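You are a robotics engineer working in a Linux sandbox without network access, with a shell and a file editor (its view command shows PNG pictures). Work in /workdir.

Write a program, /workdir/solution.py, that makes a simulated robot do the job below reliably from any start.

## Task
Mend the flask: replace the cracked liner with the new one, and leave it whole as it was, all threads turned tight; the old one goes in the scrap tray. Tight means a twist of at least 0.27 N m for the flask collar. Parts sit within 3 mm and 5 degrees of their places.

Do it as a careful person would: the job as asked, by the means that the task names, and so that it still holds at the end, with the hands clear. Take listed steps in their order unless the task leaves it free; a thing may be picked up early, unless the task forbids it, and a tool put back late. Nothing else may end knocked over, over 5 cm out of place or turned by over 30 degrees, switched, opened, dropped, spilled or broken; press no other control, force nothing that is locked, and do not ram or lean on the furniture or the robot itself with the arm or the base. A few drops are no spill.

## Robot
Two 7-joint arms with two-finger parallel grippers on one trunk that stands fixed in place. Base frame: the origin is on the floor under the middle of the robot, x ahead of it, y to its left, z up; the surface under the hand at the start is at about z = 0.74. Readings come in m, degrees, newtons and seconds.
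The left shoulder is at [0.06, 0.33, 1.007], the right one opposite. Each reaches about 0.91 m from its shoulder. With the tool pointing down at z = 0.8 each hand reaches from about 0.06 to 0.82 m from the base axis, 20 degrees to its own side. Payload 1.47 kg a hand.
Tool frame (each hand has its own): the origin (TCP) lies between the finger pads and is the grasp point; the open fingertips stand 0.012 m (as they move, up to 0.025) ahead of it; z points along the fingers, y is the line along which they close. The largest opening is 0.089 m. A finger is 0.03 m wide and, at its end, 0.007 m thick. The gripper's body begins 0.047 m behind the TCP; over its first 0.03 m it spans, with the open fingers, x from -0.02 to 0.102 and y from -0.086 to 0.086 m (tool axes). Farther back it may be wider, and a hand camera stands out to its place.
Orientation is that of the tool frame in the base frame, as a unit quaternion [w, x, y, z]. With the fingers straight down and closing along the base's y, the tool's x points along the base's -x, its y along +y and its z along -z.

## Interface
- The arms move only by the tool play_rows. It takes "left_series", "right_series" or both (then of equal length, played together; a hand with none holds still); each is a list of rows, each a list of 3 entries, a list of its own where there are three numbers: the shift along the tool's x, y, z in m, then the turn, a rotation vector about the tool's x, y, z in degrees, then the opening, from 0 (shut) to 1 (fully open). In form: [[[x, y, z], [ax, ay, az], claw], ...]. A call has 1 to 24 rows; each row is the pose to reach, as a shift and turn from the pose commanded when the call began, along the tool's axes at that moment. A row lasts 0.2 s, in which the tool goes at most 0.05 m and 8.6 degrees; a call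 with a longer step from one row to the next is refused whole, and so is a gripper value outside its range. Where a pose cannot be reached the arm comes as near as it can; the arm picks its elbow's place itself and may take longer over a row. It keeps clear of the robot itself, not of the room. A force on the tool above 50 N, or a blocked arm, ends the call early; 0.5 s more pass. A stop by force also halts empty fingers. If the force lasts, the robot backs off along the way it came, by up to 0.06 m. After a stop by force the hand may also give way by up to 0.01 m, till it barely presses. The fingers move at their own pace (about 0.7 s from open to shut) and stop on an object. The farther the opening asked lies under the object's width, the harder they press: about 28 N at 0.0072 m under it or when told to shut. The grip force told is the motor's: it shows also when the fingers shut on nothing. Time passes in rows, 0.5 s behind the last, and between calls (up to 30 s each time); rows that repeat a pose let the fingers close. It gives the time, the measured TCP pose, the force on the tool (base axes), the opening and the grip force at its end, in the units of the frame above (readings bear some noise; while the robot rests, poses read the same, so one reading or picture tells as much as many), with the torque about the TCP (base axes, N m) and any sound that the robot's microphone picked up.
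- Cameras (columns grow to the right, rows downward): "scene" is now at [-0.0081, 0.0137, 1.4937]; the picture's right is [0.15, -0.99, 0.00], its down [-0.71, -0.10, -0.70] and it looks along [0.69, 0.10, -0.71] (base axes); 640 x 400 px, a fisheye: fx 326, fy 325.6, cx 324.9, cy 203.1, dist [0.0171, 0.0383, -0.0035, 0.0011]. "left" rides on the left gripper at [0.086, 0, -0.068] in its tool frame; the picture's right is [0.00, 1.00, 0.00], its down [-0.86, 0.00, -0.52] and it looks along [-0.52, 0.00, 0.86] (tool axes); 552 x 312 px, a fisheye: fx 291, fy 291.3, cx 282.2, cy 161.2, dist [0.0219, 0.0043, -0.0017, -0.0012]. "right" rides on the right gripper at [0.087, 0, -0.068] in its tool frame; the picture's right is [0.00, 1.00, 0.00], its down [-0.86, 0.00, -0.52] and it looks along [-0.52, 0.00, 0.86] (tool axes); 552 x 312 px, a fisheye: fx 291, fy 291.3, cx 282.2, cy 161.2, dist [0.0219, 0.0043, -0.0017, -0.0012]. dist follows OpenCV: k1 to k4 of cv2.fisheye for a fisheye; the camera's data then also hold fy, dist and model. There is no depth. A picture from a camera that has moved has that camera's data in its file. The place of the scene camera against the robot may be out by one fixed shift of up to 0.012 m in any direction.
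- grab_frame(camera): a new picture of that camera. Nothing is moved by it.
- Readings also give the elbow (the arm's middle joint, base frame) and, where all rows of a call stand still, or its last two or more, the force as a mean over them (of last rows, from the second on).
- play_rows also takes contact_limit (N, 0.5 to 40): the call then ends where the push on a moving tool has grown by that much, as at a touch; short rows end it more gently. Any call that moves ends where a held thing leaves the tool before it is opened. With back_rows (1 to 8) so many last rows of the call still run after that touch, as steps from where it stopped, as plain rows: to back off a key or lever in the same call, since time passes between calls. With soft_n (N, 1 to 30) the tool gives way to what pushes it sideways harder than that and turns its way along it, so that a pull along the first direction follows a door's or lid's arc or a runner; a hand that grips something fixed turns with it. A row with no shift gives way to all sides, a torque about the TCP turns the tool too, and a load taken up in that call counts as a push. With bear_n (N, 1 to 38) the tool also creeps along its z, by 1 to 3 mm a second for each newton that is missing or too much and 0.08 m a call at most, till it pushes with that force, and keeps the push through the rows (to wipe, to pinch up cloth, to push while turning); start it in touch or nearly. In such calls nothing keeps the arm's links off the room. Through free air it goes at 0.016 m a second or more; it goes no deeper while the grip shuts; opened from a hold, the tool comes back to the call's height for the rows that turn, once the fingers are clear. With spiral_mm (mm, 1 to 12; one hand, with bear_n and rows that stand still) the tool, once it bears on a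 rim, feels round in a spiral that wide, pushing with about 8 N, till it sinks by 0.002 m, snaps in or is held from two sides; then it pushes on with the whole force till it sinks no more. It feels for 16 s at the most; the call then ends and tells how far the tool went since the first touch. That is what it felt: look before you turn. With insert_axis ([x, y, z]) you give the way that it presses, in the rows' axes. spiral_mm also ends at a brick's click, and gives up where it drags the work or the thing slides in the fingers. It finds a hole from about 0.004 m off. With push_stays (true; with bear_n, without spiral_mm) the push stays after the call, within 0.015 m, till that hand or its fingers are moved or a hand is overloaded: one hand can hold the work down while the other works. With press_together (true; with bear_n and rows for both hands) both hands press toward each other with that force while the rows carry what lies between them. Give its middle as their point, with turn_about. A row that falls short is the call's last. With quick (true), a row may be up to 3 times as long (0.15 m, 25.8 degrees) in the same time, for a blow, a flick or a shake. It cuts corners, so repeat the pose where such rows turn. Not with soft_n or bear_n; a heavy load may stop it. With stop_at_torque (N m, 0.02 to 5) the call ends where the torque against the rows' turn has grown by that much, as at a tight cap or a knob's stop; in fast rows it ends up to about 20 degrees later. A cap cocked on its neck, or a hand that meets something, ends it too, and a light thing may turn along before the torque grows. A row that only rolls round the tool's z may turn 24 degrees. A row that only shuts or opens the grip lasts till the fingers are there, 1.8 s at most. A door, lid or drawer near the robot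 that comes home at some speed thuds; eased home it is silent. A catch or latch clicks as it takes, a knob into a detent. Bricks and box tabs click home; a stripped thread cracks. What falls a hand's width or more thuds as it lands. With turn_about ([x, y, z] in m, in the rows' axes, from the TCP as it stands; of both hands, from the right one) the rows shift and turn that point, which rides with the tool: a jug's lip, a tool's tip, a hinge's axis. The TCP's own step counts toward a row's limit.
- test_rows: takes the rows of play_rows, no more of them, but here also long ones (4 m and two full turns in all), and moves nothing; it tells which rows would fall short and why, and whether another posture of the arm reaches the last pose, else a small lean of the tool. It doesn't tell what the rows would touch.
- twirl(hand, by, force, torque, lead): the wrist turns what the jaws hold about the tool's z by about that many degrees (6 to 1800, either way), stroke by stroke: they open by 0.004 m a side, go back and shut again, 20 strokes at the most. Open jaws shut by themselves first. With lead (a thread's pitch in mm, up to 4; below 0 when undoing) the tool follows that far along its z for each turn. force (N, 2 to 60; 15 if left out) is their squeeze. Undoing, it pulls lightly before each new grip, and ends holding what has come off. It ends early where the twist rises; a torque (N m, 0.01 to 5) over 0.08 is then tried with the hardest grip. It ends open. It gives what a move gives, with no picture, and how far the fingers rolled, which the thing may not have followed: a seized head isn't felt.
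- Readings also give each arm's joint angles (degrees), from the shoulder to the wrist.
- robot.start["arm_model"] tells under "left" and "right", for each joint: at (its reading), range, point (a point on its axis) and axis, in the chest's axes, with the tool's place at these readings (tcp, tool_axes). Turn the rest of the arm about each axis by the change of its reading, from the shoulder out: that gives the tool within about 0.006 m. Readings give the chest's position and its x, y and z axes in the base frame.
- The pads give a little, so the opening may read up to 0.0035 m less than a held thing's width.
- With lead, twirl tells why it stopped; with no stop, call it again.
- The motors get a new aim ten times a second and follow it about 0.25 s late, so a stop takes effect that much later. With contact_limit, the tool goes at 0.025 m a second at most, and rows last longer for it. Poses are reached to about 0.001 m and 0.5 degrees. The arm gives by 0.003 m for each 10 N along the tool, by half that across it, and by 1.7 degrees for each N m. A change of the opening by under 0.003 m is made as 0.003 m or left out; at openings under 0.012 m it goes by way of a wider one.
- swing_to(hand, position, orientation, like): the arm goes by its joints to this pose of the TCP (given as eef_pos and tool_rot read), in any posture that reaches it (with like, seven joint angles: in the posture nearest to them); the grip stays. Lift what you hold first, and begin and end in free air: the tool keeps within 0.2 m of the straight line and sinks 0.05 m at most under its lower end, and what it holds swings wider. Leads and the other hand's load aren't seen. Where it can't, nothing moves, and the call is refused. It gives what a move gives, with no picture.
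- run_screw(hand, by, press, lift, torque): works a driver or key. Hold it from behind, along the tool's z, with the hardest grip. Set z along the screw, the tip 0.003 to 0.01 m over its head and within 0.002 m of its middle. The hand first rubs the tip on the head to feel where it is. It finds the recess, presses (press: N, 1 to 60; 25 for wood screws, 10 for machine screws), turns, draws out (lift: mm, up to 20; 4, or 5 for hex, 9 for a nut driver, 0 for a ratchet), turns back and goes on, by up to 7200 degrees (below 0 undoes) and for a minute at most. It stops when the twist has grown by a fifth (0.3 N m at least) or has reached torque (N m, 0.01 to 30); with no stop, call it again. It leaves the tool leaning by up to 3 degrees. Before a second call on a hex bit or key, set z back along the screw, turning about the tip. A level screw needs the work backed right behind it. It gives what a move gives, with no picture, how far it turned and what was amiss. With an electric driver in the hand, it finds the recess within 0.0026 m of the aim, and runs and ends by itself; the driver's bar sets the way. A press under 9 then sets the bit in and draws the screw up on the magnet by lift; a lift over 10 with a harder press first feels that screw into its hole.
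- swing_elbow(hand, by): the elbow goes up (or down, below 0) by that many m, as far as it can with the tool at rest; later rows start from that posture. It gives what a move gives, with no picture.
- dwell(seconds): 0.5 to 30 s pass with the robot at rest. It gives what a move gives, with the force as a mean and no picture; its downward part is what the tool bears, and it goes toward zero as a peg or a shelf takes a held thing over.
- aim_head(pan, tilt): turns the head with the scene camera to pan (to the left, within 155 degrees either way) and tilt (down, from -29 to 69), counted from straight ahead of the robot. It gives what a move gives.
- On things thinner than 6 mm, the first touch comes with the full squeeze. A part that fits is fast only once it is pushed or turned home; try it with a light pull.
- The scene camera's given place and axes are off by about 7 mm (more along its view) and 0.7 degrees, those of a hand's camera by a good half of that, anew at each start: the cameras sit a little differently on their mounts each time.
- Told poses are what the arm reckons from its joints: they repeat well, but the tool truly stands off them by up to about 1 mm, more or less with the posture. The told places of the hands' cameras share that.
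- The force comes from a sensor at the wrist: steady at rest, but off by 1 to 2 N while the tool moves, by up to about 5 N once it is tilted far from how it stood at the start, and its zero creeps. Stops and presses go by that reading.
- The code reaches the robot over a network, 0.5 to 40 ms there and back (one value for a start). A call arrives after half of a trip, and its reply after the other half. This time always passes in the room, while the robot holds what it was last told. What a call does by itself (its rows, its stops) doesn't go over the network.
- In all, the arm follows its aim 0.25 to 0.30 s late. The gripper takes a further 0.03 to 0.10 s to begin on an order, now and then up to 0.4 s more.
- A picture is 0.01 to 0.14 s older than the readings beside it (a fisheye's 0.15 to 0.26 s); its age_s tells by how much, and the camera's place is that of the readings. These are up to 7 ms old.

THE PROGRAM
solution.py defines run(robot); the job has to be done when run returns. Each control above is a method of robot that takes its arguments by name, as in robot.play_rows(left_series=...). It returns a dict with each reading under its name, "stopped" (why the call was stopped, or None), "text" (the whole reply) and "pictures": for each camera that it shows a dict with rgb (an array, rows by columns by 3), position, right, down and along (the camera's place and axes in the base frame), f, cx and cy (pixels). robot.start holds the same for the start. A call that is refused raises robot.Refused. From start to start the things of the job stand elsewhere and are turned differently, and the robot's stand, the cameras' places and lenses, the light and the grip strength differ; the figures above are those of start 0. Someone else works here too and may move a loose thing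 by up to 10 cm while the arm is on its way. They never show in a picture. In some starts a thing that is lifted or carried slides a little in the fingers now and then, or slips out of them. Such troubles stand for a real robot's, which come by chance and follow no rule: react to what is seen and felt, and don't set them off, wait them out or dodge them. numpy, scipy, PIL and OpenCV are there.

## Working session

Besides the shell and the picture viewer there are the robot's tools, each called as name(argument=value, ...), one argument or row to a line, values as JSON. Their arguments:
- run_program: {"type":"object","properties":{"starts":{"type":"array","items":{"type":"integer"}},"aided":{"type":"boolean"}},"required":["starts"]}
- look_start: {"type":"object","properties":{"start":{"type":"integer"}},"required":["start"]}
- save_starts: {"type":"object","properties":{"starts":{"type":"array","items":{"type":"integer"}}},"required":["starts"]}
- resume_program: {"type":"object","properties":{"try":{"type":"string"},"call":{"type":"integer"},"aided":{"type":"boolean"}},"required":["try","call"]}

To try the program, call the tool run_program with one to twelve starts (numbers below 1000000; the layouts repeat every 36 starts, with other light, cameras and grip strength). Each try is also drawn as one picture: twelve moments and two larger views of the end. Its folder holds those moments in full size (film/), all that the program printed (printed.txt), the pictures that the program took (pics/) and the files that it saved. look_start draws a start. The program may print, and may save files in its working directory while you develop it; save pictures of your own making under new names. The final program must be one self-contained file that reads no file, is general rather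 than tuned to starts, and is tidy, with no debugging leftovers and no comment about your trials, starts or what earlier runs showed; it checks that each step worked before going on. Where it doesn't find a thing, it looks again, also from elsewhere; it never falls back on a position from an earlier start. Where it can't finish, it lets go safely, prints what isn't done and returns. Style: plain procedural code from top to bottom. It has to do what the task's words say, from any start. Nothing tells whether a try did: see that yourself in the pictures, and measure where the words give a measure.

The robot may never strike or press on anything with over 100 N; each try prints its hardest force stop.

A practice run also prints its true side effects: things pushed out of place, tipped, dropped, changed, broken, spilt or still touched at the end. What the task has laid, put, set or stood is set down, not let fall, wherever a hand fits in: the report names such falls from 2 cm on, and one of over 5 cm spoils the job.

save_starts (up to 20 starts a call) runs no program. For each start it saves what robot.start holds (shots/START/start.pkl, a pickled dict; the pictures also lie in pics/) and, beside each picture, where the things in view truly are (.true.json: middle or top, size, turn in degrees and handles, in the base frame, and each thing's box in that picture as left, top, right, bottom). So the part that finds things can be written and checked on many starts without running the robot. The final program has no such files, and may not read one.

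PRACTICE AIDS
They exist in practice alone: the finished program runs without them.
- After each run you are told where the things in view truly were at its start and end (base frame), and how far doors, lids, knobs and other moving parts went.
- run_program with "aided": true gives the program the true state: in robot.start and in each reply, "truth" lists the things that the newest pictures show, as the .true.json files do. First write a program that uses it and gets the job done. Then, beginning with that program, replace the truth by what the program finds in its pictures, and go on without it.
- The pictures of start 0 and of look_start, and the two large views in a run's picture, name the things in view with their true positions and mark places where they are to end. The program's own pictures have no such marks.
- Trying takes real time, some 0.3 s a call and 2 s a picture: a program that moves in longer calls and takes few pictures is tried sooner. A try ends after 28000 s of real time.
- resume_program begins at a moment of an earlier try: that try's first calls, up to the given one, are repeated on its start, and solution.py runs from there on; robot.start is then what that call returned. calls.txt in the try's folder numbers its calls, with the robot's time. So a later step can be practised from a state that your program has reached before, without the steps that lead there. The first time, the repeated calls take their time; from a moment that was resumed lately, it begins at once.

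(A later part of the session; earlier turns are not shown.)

```bash
cd /workdir && wc -l src/*.py && cat src/a_head.py src/b_parts.py src/c_vision.py
```

```text
   34 src/a_head.py
   44 src/b_parts.py
  235 src/c_vision.py
  111 src/d_find.py
  150 src/e_move.py
   82 src/f_plan.py
  487 src/g_job.py
 1143 total
"""Mend the flask: swap its cracked liner for the new one.

The right hand holds the shell from the side at a clear work spot. The left hand takes the flask apart and builds it
up again. Parts are found by fitting their outlines, as bodies of revolution, to the edges in the pictures.
"""
from types import SimpleNamespace

import cv2
import numpy as np
from scipy import ndimage
from scipy.optimize import least_squares
from scipy.spatial.transform import Rotation

UP = np.array([0.0, 0.0, 1.0])
TABLE = 0.740
TRAY, TRAY_RIM = (0.125, 0.06), 0.768     # half length and width, height of the rim
CELL = 0.004
SHOULDER = {'left': np.array([0.06, 0.33, 1.007]), 'right': np.array([0.06, -0.33, 1.007])}
WIDE = 0.0889                             # the grippers' full opening
SIDE_GRIP = TABLE + 0.080                 # the fingers pass between the handle's bars at this height
SIDE_POSTURE = [-28, 76, 60, 130, 153, 62, 125]   # right arm with its wrist housing turned up, off the table
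DIP = 7                                   # the right hand dips by this much to keep its wrist over the tray's rim
LEAN = 30                                 # the left hand leans by this much to reach the liners


class Stuck(Exception):
    """The job cannot go on."""


class Lost(Exception):
    """What the hand held has left it."""


now = SimpleNamespace()

# Each part as it sits in the whole flask, in mm: the profile's corners (radius, height over the flask's foot,
# 1 for a crease that shows as an edge), further circles that show, and circles on which its colour shows.
PARTS = {
    'shell': dict(profile=[(43, 0, 1), (43, 5, 1), (40, 6, 1), (40, 122, 1), (38, 122.1, 1), (38, 136, 1)],
                  circles=[(35, 136)], colour='orange', skin=[(40, 40), (40, 105)]),
    'liner': dict(profile=[(26, 8, 0), (32.5, 20, 0), (32.5, 136, 1), (16.2, 162, 1), (16.1, 184.5, 0), (15, 186, 0)],
                  circles=[(12.4, 185.5)], colour=None, skin=[]),
    'seal': dict(profile=[(22.3, 158, 1), (22.3, 170, 1)],
                 circles=[(17.3, 170)], colour='cream', skin=[(20, 170)]),
    'collar': dict(profile=[(41, 122, 1), (41, 140, 0), (39, 148, 0), (34, 160, 0), (25, 176, 1), (24, 176.1, 0), (24, 194, 1)],
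                   circles=[(17, 194)], colour='black', skin=[(36, 156), (20, 194)]),
    'stopper': dict(profile=[(10, 174, 1), (12.5, 194, 0), (19.4, 194.1, 1), (19.4, 209, 0), (17, 212, 0)],
                    circles=[], colour='red', skin=[(12, 212), (20, 203)]),
    'cup': dict(profile=[(28.3, 176, 1), (27.5, 220, 0), (25.5, 222, 0)],
                circles=[], colour='orange', skin=[(15, 222), (28, 200)]),
}
WHOLE = ['shell', 'collar', 'cup']

# How each part is handled, in m. grip: the grasp point's height over the flask's foot; beside: its distance from the
# part's axis (the seal is taken by its wall); gape and width: the opening before and after gripping; entry: how far
# over its place the part first meets the flask; rest: how far over its place the hand can lower it unforced;
# span and push: the opening and the force (N) with which the fingertips press on its top.
HANDLING = {
    'cup': SimpleNamespace(grip=0.209, beside=0, gape=0.081, width=0.0558, entry=0.037, rest=0, span=0, push=8),
    'stopper': SimpleNamespace(grip=0.2205, beside=0, gape=0.064, width=0.0392, entry=0.021, rest=0.007, span=0, push=30),
    'collar': SimpleNamespace(grip=0.202, beside=0, gape=0.073, width=0.048, entry=0.066, rest=0.01, span=0.033, push=3),
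    'seal': SimpleNamespace(grip=0.1872, beside=-0.015, gape=0.023, width=0.0115, entry=0.03, rest=0.024, span=0.039, push=3),
    'liner': SimpleNamespace(grip=0.191, beside=0, gape=0.058, width=0.0329, entry=0.129, rest=0, span=0.022, push=3),
}


def part_of(thing):
    return thing.split()[-1]


def ways(thing):
    return HANDLING[part_of(thing)]


def extent(thing):
    """The radius of a thing and the heights of its foot and top over its origin."""
    profile = np.array(PARTS[part_of(thing)]['profile']) / 1000
    return profile[:, 0].max(), profile[0, 1], profile[-1, 1]


# ---------------------------------------------------------------- geometry

def unit(v):
    return v / np.linalg.norm(v, axis=-1, keepdims=True)


def heading(degrees):
    return np.array([np.cos(np.radians(degrees)), np.sin(np.radians(degrees)), 0.0])


def bearing(v):
    return np.degrees(np.arctan2(v[1], v[0]))


def frame(z, x):
    """Rotation matrix with this z axis and an x axis as near as can be to the one given."""
    z = unit(np.asarray(z, float))
    x = unit(x - z * (x @ z))
    return np.column_stack([x, np.cross(z, x), z])


def turn(degrees):
    return Rotation.from_rotvec(degrees, degrees=True).as_matrix()


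def at_height(p, z):
    return np.array([p[0], p[1], z], float)


def apart(a, b):
    return np.hypot(a[0] - b[0], a[1] - b[1])


# ---------------------------------------------------------------- pictures

def develop(picture, tool=None, width=None):
    """A picture with its edge images. A hand's picture also keeps where the fingers were."""
    rgb = cv2.GaussianBlur(picture['rgb'].astype(np.float32), (0, 0), 0.9)
    gx, gy = cv2.Sobel(rgb, -1, 1, 0) / 8, cv2.Sobel(rgb, -1, 0, 1) / 8
    tensor = np.dstack([(gx * gx).sum(2), (gx * gy).sum(2), (gy * gy).sum(2)])
    energy = tensor[..., 0] + tensor[..., 2]
    noise = 6 + 6 * np.percentile(energy, 30)
    grain = np.dstack([tensor[..., 0] - tensor[..., 2], 2 * tensor[..., 1]]) / (energy + noise)[..., None]
    return SimpleNamespace(
        rgb=rgb, tensor=tensor, noise=noise, grain=grain, tool=tool, width=width, floor=0,
        eye=np.array(picture['position'], float),
        axes=unit(np.array([picture['right'], picture['down'], picture['along']], float)),
        focal=np.array([picture['f'], picture['fy']]), centre=np.array([picture['cx'], picture['cy']]),
        dist=picture['dist'])


def remounted(view, error):
    """The view with its camera shifted (m) and turned (degrees) along its own axes."""
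    return SimpleNamespace(**{**vars(view), 'eye': view.eye + error[:3] @ view.axes,
                              'axes': turn(error[3:6]).T @ view.axes})


def pixels(view, points):
    c = (points - view.eye) @ view.axes.T
    r = np.hypot(c[..., 0], c[..., 1]) + 1e-12
    angle = np.arctan2(r, c[..., 2])
    a2, k = angle * angle, view.dist
    scale = angle * (1 + a2 * (k[0] + a2 * (k[1] + a2 * (k[2] + a2 * k[3])))) / r
    return view.centre + view.focal * c[..., :2] * scale[..., None]


def sample(image, uv):
    flat = np.zeros((uv[..., 0].size // 512 * 512 + 512, 2), np.float32)
    flat[:uv[..., 0].size] = uv.reshape(-1, 2)
    values = cv2.remap(image, flat.reshape(-1, 512, 2), None, cv2.INTER_LINEAR)
    return values.reshape(len(flat), -1)[:uv[..., 0].size].reshape(uv.shape[:-1] + (-1,))


def in_sight(view, points):
    """Which points lie in the picture and not behind the camera's own fingers."""
    uv = pixels(view, points)
    seen = ((uv > 2) & (uv < np.array(view.rgb.shape[1::-1]) - 3)).all(-1) & (points[..., 2] > view.floor)
    if view.tool is not None:
        p, eye = (points - view.tool[0]) @ view.tool[1], (view.eye - view.tool[0]) @ view.tool[1]
        for x in (0.016, 0.0, -0.016):
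            share = (eye[0] - x) / np.maximum(eye[0] - p[..., 0], 1e-6)
            q = eye + share[..., None] * (p - eye)
            out, back = np.abs(q[..., 1]) - view.width / 2, finger_reach(view.width) - q[..., 2]
            thickness = np.interp(back, [0.009, 0.011, 0.025, 0.045], [0.010, 0.017, 0.02, 0.06])
            seen &= ~((share < 1.05) & (out > -0.0015) & (out < thickness) & (back > -0.003))
    return seen


def finger_reach(width):
    """How far the fingertips stand ahead of the grasp point."""
    return np.interp(width, [0, 0.014, 0.025, 0.037, 0.055, 0.08, 0.089], [0.0243, 0.0252, 0.0252, 0.0243, 0.022, 0.0154, 0.012])


def is_colour(rgb, colour):
    red, green, blue = np.moveaxis(rgb, -1, 0)
    high, low = rgb.max(-1), rgb.min(-1)
    if colour == 'orange':
        return (red > 1.25 * green) & (green > 1.15 * blue) & (red > 40)
    if colour == 'red':
        return (red > 1.4 * green) & (green < 1.35 * blue + 5) & (red > 30)
    if colour == 'cream':
        return (low > 80) & (low > 0.65 * high)
    return (high < 110) & (high - low < 30)


# ---------------------------------------------------------------- outlines

def circle(radius, height, spacing=0.003):
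    phi = np.linspace(0, 2 * np.pi, max(12, int(2 * np.pi * radius / spacing)), endpoint=False)
    cos, sin = np.cos(phi), np.sin(phi)
    return np.column_stack([radius * cos, radius * sin, height + 0 * phi]), np.column_stack([-sin, cos, 0 * phi])


def hidden_by(names, points, eye):
    """Which points, given in the parts' own frame, lie behind these parts."""
    way = unit(eye - points)
    steps = np.array([1.5, 3, 5, 8, 11, 15, 20, 26, 33, 41, 50, 60, 75, 90, 110, 135, 160]) / 1000
    q = points[:, None] + steps[:, None] * way[:, None]
    hidden = np.zeros(len(points), bool)
    for name in names:
        r, h = np.array(PARTS[name]['profile'])[:, :2].T / 1000
        hidden |= (np.hypot(q[..., 0], q[..., 1]) < np.interp(q[..., 2], h, r, 0, 0) - 0.0003).any(1)
    return hidden


def outline(names, origin, axis, eye, others=()):
    """Points on the edges that these parts show from the eye, the edges' directions, and points of known colour."""
    basis = frame(axis, eye - origin + 1e-6)
    local_eye = (eye - origin) @ basis
    away, _, high = local_eye
    edges, skins = [], []
    for name in names:
        part = PARTS[name]
        corners = np.array(part['profile'])
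        r, h = corners[:, 0] / 1000, corners[:, 1] / 1000
        dr, dh = np.diff(r, prepend=0, append=0), np.diff(h, prepend=h[0], append=h[-1])
        for i in range(len(r)):
            p, t = circle(r[i], h[i])
            facing = [dh[j] * (away * t[:, 1] - r[i]) - dr[j] * (high - h[i]) > 0 for j in (i, i + 1)]
            keep = (facing[0] | facing[1]) if corners[i, 2] else (facing[0] != facing[1])
            edges.append((p[keep], t[keep]))
            cos = (r[i] + dr[i] / dh[i] * (high - h[i])) / away if i else 1
            if abs(cos) < 1:
                count = round(np.hypot(dr[i], dh[i]) / 0.003)
                back = (np.arange(count) + 0.5) / max(count, 1)
                for sin in (np.sqrt(1 - cos * cos), -np.sqrt(1 - cos * cos)):
                    step = np.array([dr[i] * cos, dr[i] * sin, dh[i]])
                    p = np.array([r[i] * cos, r[i] * sin, h[i]]) - back[:, None] * step
                    edges.append((p, np.tile(unit(step), (count, 1))))
        edges += [circle(a / 1000, b / 1000) for a, b in part['circles']]
        for a, b in part['skin']:
            p = circle(a / 1000, b / 1000, 0.008)[0]
            p = p[~hidden_by([*names, *others], p, local_eye)]
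            skins.append((part['colour'], origin + p @ basis.T))
    points, tangents = (np.concatenate(v) for v in zip(*edges))
    shown = ~hidden_by([*names, *others], points, local_eye)
    return origin + points[shown] @ basis.T, tangents[shown] @ basis.T, skins


def normals_in(view, points, tangents):
    uv = pixels(view, points)
    along = unit(pixels(view, points + 1e-4 * tangents) - uv + 1e-9)
    return uv, np.stack([-along[..., 1], along[..., 0]], -1)


def match(view, shape, shifts=np.zeros((1, 3)), blur=0.0):
    """How well an outline lies on the picture's edges and colours, from 0 to 1, at each of these shifts."""
    points, tangents, skins = shape
    moved = points + shifts[:, None]
    seen = in_sight(view, moved)
    n = normals_in(view, points, tangents)[1]
    grain = sample(blurred_grain(view, blur), pixels(view, moved))
    agreement = grain[..., 0] * (n[:, 0] ** 2 - n[:, 1] ** 2) + grain[..., 1] * 2 * n[:, 0] * n[:, 1]
    score = (agreement * seen).sum(1) / np.maximum(seen.sum(1), 0.55 * len(points))
    right, shown = np.ones(len(shifts)), np.ones(len(shifts))
    for colour, skin in skins:
        if len(skin):
            moved = skin + shifts[:, None]
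            seen = in_sight(view, moved)
            right += (is_colour(sample(view.rgb, pixels(view, moved)), colour) & seen).sum(1)
            shown += seen.sum(1)
    return score * np.minimum(1, 1.5 * right / shown)


def blurred_grain(view, blur):
    if not blur:
        return view.grain
    if getattr(view, 'blur', None) != blur:
        view.blur, view.soft_grain = blur, cv2.GaussianBlur(view.grain, (0, 0), blur)
    return view.soft_grain


def nearest_edges(view, points, tangents, reach):
    """For each outline point: the pixel of the edge that lies across it within reach, its normal and a weight."""
    uv, n = normals_in(view, points, tangents)
    offsets = np.arange(-reach - 1, reach + 1.01, 0.5)
    t = sample(view.tensor, uv[:, None] + offsets[:, None] * n[:, None])
    across = t[..., 0] * n[:, :1] ** 2 + 2 * t[..., 1] * n[:, :1] * n[:, 1:] + t[..., 2] * n[:, 1:] ** 2
    clear = np.maximum(2 * across - t[..., 0] - t[..., 2], 0) / (t[..., 0] + t[..., 2] + 2 * view.noise)
    strength = np.sqrt(np.maximum(across, 0))
    before, here, after = strength[:, :-2], strength[:, 1:-1], strength[:, 2:]
    merit = ((here > before) & (here >= after)) * clear[:, 1:-1] * here ** 0.3 * np.exp(-(offsets[1:-1] / reach) ** 2)
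    best = (np.arange(len(uv)), merit.argmax(1))
    bend = np.minimum(before[best] - 2 * here[best] + after[best], -1e-6)
    offset = offsets[1:-1][best[1]] + np.clip(0.25 * (before[best] - after[best]) / bend, -0.5, 0.5)
    weight = clear[:, 1:-1][best] * (merit[best] > 0) * in_sight(view, points)
    return uv + offset[:, None] * n, n, weight


def fit(scene, spread, reaches=(6, 4, 2.5, 2)):
    """Adjusts parameters, which start at zero and are expected within spread, till the outlines lie on edges.

    scene(parameters) gives a list of (view, part names, origin, axis, names of parts that may hide them).
    """
    spread = np.array(spread, float)
    x = np.zeros(len(spread))
    for reach in reaches:
        found = []
        for view, names, origin, axis, others in scene(x * spread):
            points, tangents, _ = outline(names, origin, axis, view.eye, others)
            local = (points - origin) @ frame(axis, view.eye - origin + 1e-6)
            found.append((local, *nearest_edges(view, points, tangents, reach)))

        def misses(x):
            out = [x]
            for (view, _, origin, axis, _), (local, uv, n, weight) in zip(scene(x * spread), found):
                points = origin + local @ frame(axis, view.eye - origin + 1e-6).T
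                miss = ((pixels(view, points) - uv) * n).sum(1) / (0.25 * reach)
                out.append(np.sign(miss) * np.sqrt(weight * np.log1p(miss * miss)))
            return np.concatenate(out)

        x = least_squares(misses, x, method='lm', max_nfev=12 * (len(x) + 1)).x
    return x * spread
```

```bash
cd /workdir && cat src/d_find.py src/e_move.py
```

```text
# ---------------------------------------------------------------- finding things

def settle(views, names, origin):
    """The place of upright parts, refined from a close guess, and how well they match there."""
    shift = fit(lambda s: [(v, names, origin + [*s, 0], UP, ()) for v in views], [0.02, 0.02], (5, 3, 2))
    origin = origin + [*shift, 0]
    return origin, best_views([match(v, outline(names, origin, UP, v.eye)) for v in views])[0]


def best_views(scores):
    """The mean over the better half of the views, since not every view shows every place."""
    return np.sort(scores, axis=0)[len(scores) // 2:].mean(0)


def search(views, names, middle, radius, taken=()):
    """The best place for upright parts within radius of middle, but for those taken, and how well they match there."""
    top = middle + UP * np.mean([PARTS[n]['profile'][-1][1] for n in names]) / 1000
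    step = 2.5 * np.mean([np.linalg.norm(v.eye - top) / v.focal[0] for v in views])
    cell = step * (np.mgrid[:13, :13, :1].reshape(3, -1).T - [6, 6, 0])
    count = int(np.ceil(radius / (13 * step) - 0.5))
    found = []
    for tile in 13 * step * np.mgrid[-count:count + 1, -count:count + 1, :1].reshape(3, -1).T:
        if np.linalg.norm(tile) < radius + 9 * step:
            scores = best_views([match(v, outline(names, middle + tile, UP, v.eye), cell, 1.5) for v in views])
            for place in taken:
                scores[np.linalg.norm((middle + tile + cell - place)[:, :2], axis=1) < 0.06] = -1
            found.append((scores.max(), middle + tile + cell[scores.argmax()]))
    found.sort(key=lambda f: -f[0])
    return max((settle(views, names, origin) for _, origin in found[:4]), key=lambda f: f[1])


def mounting_error(views, names, origins):
    """How a hand camera truly sits, from differently turned views of standing parts; and where these stand."""
    middle = np.mean(origins, axis=0)
    marks = [outline(names, origin, UP, v.eye)[0] - origin for v, origin in zip(views, origins)]
    spread = np.array([0.004] * 3 + [0.5] * 3 + [0.02] * 2)

    def misses(x):
        x = x * spread
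        return np.concatenate([x / spread] + [
            (pixels(remounted(v, x), middle + [*x[6:], 0] + m[::8]) - pixels(v, origin + m[::8])).ravel() / 3
            for v, origin, m in zip(views, origins, marks)])

    rough = least_squares(misses, np.zeros(8)).x * spread
    x = rough + fit(lambda d: [(remounted(v, rough + d), names, middle + [*(rough + d)[6:], 0], UP, ()) for v in views],
                    spread, (5, 3, 2, 2))
    return x[:6], middle + [*x[6:], 0]


def handle_bearing(sightings):
    """The direction in which the handle points, from (view, flask origin) pairs."""
    path = np.array([(0.046, 0.028), (0.074, 0.028), (0.081, 0.036), (0.081, 0.099), (0.074, 0.107), (0.046, 0.107)])
    bearings = np.arange(0, 360, 3)
    scores = np.zeros(len(bearings))
    for view, origin in sightings:
        for i, degrees in enumerate(bearings):
            corners = path[:, :1] * heading(degrees) + path[:, 1:] * UP
            bars = [np.linspace(corners[k], corners[k + 1], n) for k, n in ((0, 6), (2, 14), (4, 6))]
            line, along = np.concatenate(bars), np.concatenate([np.tile(unit(b[1] - b[0]), (len(b), 1)) for b in bars])
            shown = ~hidden_by(WHOLE, line, view.eye - origin)
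            line, along = origin + line[shown], along[shown]
            if len(line):
                side = 0.006 * unit(np.cross(along, view.eye - line))
                shape = np.concatenate([line + side, line - side]), np.tile(along, (2, 1)), [('black', line)]
                scores[i] += shown.mean() * match(view, shape, blur=1.0)[0]
    return bearings[ndimage.gaussian_filter1d(scores, 1, mode='wrap').argmax()]


def ground_grid(z):
    """Points of the level plane in front of the robot, a map cell apart."""
    x, y = np.mgrid[0.1:1.05:CELL, -0.6:0.9:CELL]
    return np.dstack([x, y, z + 0 * x])


def find_tray(view, near):
    """The middle of the tray, the bearing of its long side and how well it matches."""
    grid = ground_grid(TRAY_RIM)
    seen = in_sight(view, grid)
    rgb = sample(view.rgb, pixels(view, grid))
    gx, gy = cv2.Sobel(rgb, -1, 0, 1) / 8, cv2.Sobel(rgb, -1, 1, 0) / 8
    xx, xy, yy = (gx * gx).sum(2), (gx * gy).sum(2), (gy * gy).sum(2)
    grain = [(g * seen / (xx + yy + 4 * view.noise)).astype(np.float32) for g in (xx - yy, 2 * xy)]
    dark = (is_colour(rgb, 'black') & seen).astype(np.float32)
    u, v = np.mgrid[-36:37, -36:37] * CELL
    best = None, None, -1
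    for degrees in range(-90, 90, 3):
        cos, sin = heading(degrees)[:2]
        a, b = np.abs(u * cos + v * sin) - TRAY[0], np.abs(v * cos - u * sin) - TRAY[1]
        ends, sides = [np.exp(-((c + 0.003) / 0.005) ** 2) * (d < -0.01) for c, d in ((a, b), (b, a))]
        inside = (np.maximum(a, b) < -0.025) * 1.0
        along = grain[0] * (cos * cos - sin * sin) + grain[1] * 2 * cos * sin
        score = (0.4 * cv2.filter2D(along, -1, ends / ends.sum()) - 0.6 * cv2.filter2D(along, -1, sides / sides.sum()))
        score = score * (0.5 + 0.5 * cv2.filter2D(dark, -1, inside / inside.sum()))
        score = score * (np.linalg.norm((grid - near)[..., :2], axis=-1) < 0.45)
        if score.max() > best[2]:
            best = grid[np.unravel_index(score.argmax(), score.shape)], degrees, score.max()
    return best


def bare_table(view, near):
    """The map cells that this picture shows as bare table: the largest plain patch around a point on it."""
    grid = ground_grid(TABLE)
    uv = pixels(view, grid)
    soft = cv2.GaussianBlur(np.log(view.rgb + 10), (0, 0), 1.0)
    slope = np.sqrt((cv2.Sobel(soft, -1, 1, 0) ** 2 + cv2.Sobel(soft, -1, 0, 1) ** 2).mean(2)) / 8
    plain = (sample(cv2.dilate(slope, np.ones((2, 2))), uv)[..., 0] < 0.022) & in_sight(view, grid)
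    patches = ndimage.label(ndimage.binary_opening(plain, iterations=2))[0]
    around = patches[np.linalg.norm((grid - near)[..., :2], axis=-1) < 0.25]
    return patches == np.bincount(around[around > 0], minlength=2).argmax()


# ---------------------------------------------------------------- moving

def tool(hand):
    w, x, y, z = now.reading[hand + '_tool_rot']
    return np.array(now.reading[hand + '_eef_pos'], float), Rotation.from_quat([x, y, z, w]).as_matrix()


def width(hand):
    return now.reading[hand + '_gripper_width']


def pointing(degrees, lean=0):
    """Fingers down, with the camera on the side of this bearing; leaning lifts the fingertips toward that side."""
    return frame(heading(degrees) * np.sin(np.radians(lean)) - UP * np.cos(np.radians(lean)), heading(degrees))


def sideways(degrees, lift=0):
    """Fingers level, or lifted by an angle, and the camera on top, for a hand that comes from this bearing."""
    return frame(UP * np.tan(np.radians(lift)) - heading(degrees), UP)


def outward(p, hand='left'):
    return bearing(p - SHOULDER[hand])


def wrap(degrees):
    return (degrees + 180) % 360 - 180


def move(hand, p, R=None, step=0.04, touch=None, **options):
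    """Moves the tool straight to a pose, ending at a touch of so many newtons. Tells whether it got there."""
    p0, R0 = now.aim[hand]
    R = R0 if R is None else R
    shift, spin = (p - p0) @ R0, Rotation.from_matrix(R0.T @ R).as_rotvec(degrees=True)
    count = int(np.ceil(max(np.linalg.norm(shift) / step, np.linalg.norm(spin) / 7.5, 1) - 1e-6))
    shares = np.arange(1, min(count, 24) + 1) / count
    rows = [[(shift * s).tolist(), (spin * s).tolist(), now.opening[hand] / WIDE] for s in shares]
    if touch:
        options['contact_limit'] = touch
    now.reading = now.robot.play_rows(**{hand + '_series': rows}, **options)
    share = shares[-1]
    if now.reading['stopped'] and shift @ shift > 1e-8:
        share = (tool(hand)[0] - p0) @ (p - p0) / (shift @ shift)
    now.aim[hand] = p0 + share * (p - p0), R0 @ turn(spin * share)
    astray = np.linalg.norm(tool(hand)[0] - now.aim[hand][0]) > 0.012
    if astray:
        now.aim[hand] = tool(hand)
    check_hold(hand)
    if now.reading['stopped'] or astray:
        return False
    return count <= 24 or move(hand, p, R, step, **options)


def check_hold(hand):
    held = now.held[hand]
    if held and ('left the' in (now.reading['stopped'] or '') or width(hand) < held.width - 0.008):
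        now.held[hand] = None
        raise Lost(held.thing)


def shift_by(hand, offset, **options):
    return move(hand, now.aim[hand][0] + offset, **options)


def rise_to(z, **options):
    p = now.aim['left'][0]
    return p[2] >= z or move('left', at_height(p, z), **options)


def arm_pose(hand, joints):
    """The tool's position and orientation at these joint angles."""
    start = now.robot.start
    model = start['arm_model'][hand]
    turns = turn(unit(np.array(model['axis'])) * (joints - np.array(model['at']))[:, None])
    p, R = np.array(start['chest position']), np.array(start['chest axes']).T
    for point, Q in zip(np.array(model['point']), turns):
        p, R = p + R @ (point - Q @ point), R @ Q
    return p + R @ model['tcp'], R @ np.array(model['tool_axes']).T


def posture(hand, p, R, like=None):
    """Joint angles near to like that reach a pose, or None."""
    if like is None:
        like = [-outward(p), -10, 0, 110, 0, 70, wrap(bearing(R[:, 0]) - outward(p))]
    low, high = (np.array(now.robot.start['arm_model'][hand]['range']) + [8, -8]).T
    like = np.clip(like, low + 1, high - 1)

    def misses(joints):
        q, Q = arm_pose(hand, joints)
        return np.concatenate([1000 * (q - p), 300 * Rotation.from_matrix(Q @ R.T).as_rotvec(), 0.01 * (joints - like)])

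    result = least_squares(misses, like, bounds=(low, high), max_nfev=60)
    return result.x if np.linalg.norm(result.fun[:6]) < 1 else None


def swing(hand, p, R, like=None):
    """Takes an empty hand through free air to a pose, in a posture well inside the joints' ranges."""
    joints = posture(hand, p, R, like)
    if joints is None:
        return False
    x, y, z, w = Rotation.from_matrix(R).as_quat().tolist()
    try:
        now.reading = now.robot.swing_to(hand=hand, position=[float(v) for v in p], orientation=[w, x, y, z],
                                         like=joints.tolist())
    except now.robot.Refused:
        return False
    now.aim[hand] = tool(hand) if now.reading['stopped'] else (np.array(p, float), R)
    return not now.reading['stopped']


def travel(p, R):
    """Takes the left hand across to a pose, turning it the way round that its wrist allows."""
    if not now.held['left'] and swing('left', p, R):
        return
    p0, R0 = now.aim['left']
    roll = wrap(bearing(R[:, 0]) - outward(p)) - now.reading['left_joint angles'][6] + outward(p) - outward(p0)
    roll += wrap(bearing(R[:, 0]) - bearing(R0[:, 0]) - roll)
    halfway = abs(roll) < 120 or move('left', (p0 + p) / 2, turn(UP * roll / 2) @ R0, step=0.03)
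    if not (halfway and move('left', p, R, step=0.03)):
        raise Stuck('the left hand could not get to where it was needed')


def grip(hand, opening):
    now.opening[hand] = min(opening, WIDE)
    now.reading = now.robot.play_rows(**{hand + '_series': [[[0, 0, 0], [0, 0, 0], now.opening[hand] / WIDE]]})


def release(hand, opening):
    now.held[hand] = None
    grip(hand, opening)


def pause():
    now.reading = now.robot.dwell(seconds=0.5)


def load():
    """The weight on the left wrist, up to a constant."""
    pause()
    return -now.reading['left_mean force'][2]


def look(camera):
    pause()
    picture = now.robot.grab_frame(camera=camera)['pictures'][camera]
    if camera == 'scene':
        return develop(picture)
    return remounted(develop(picture, tool(camera), width(camera)), now.mount[camera])
```

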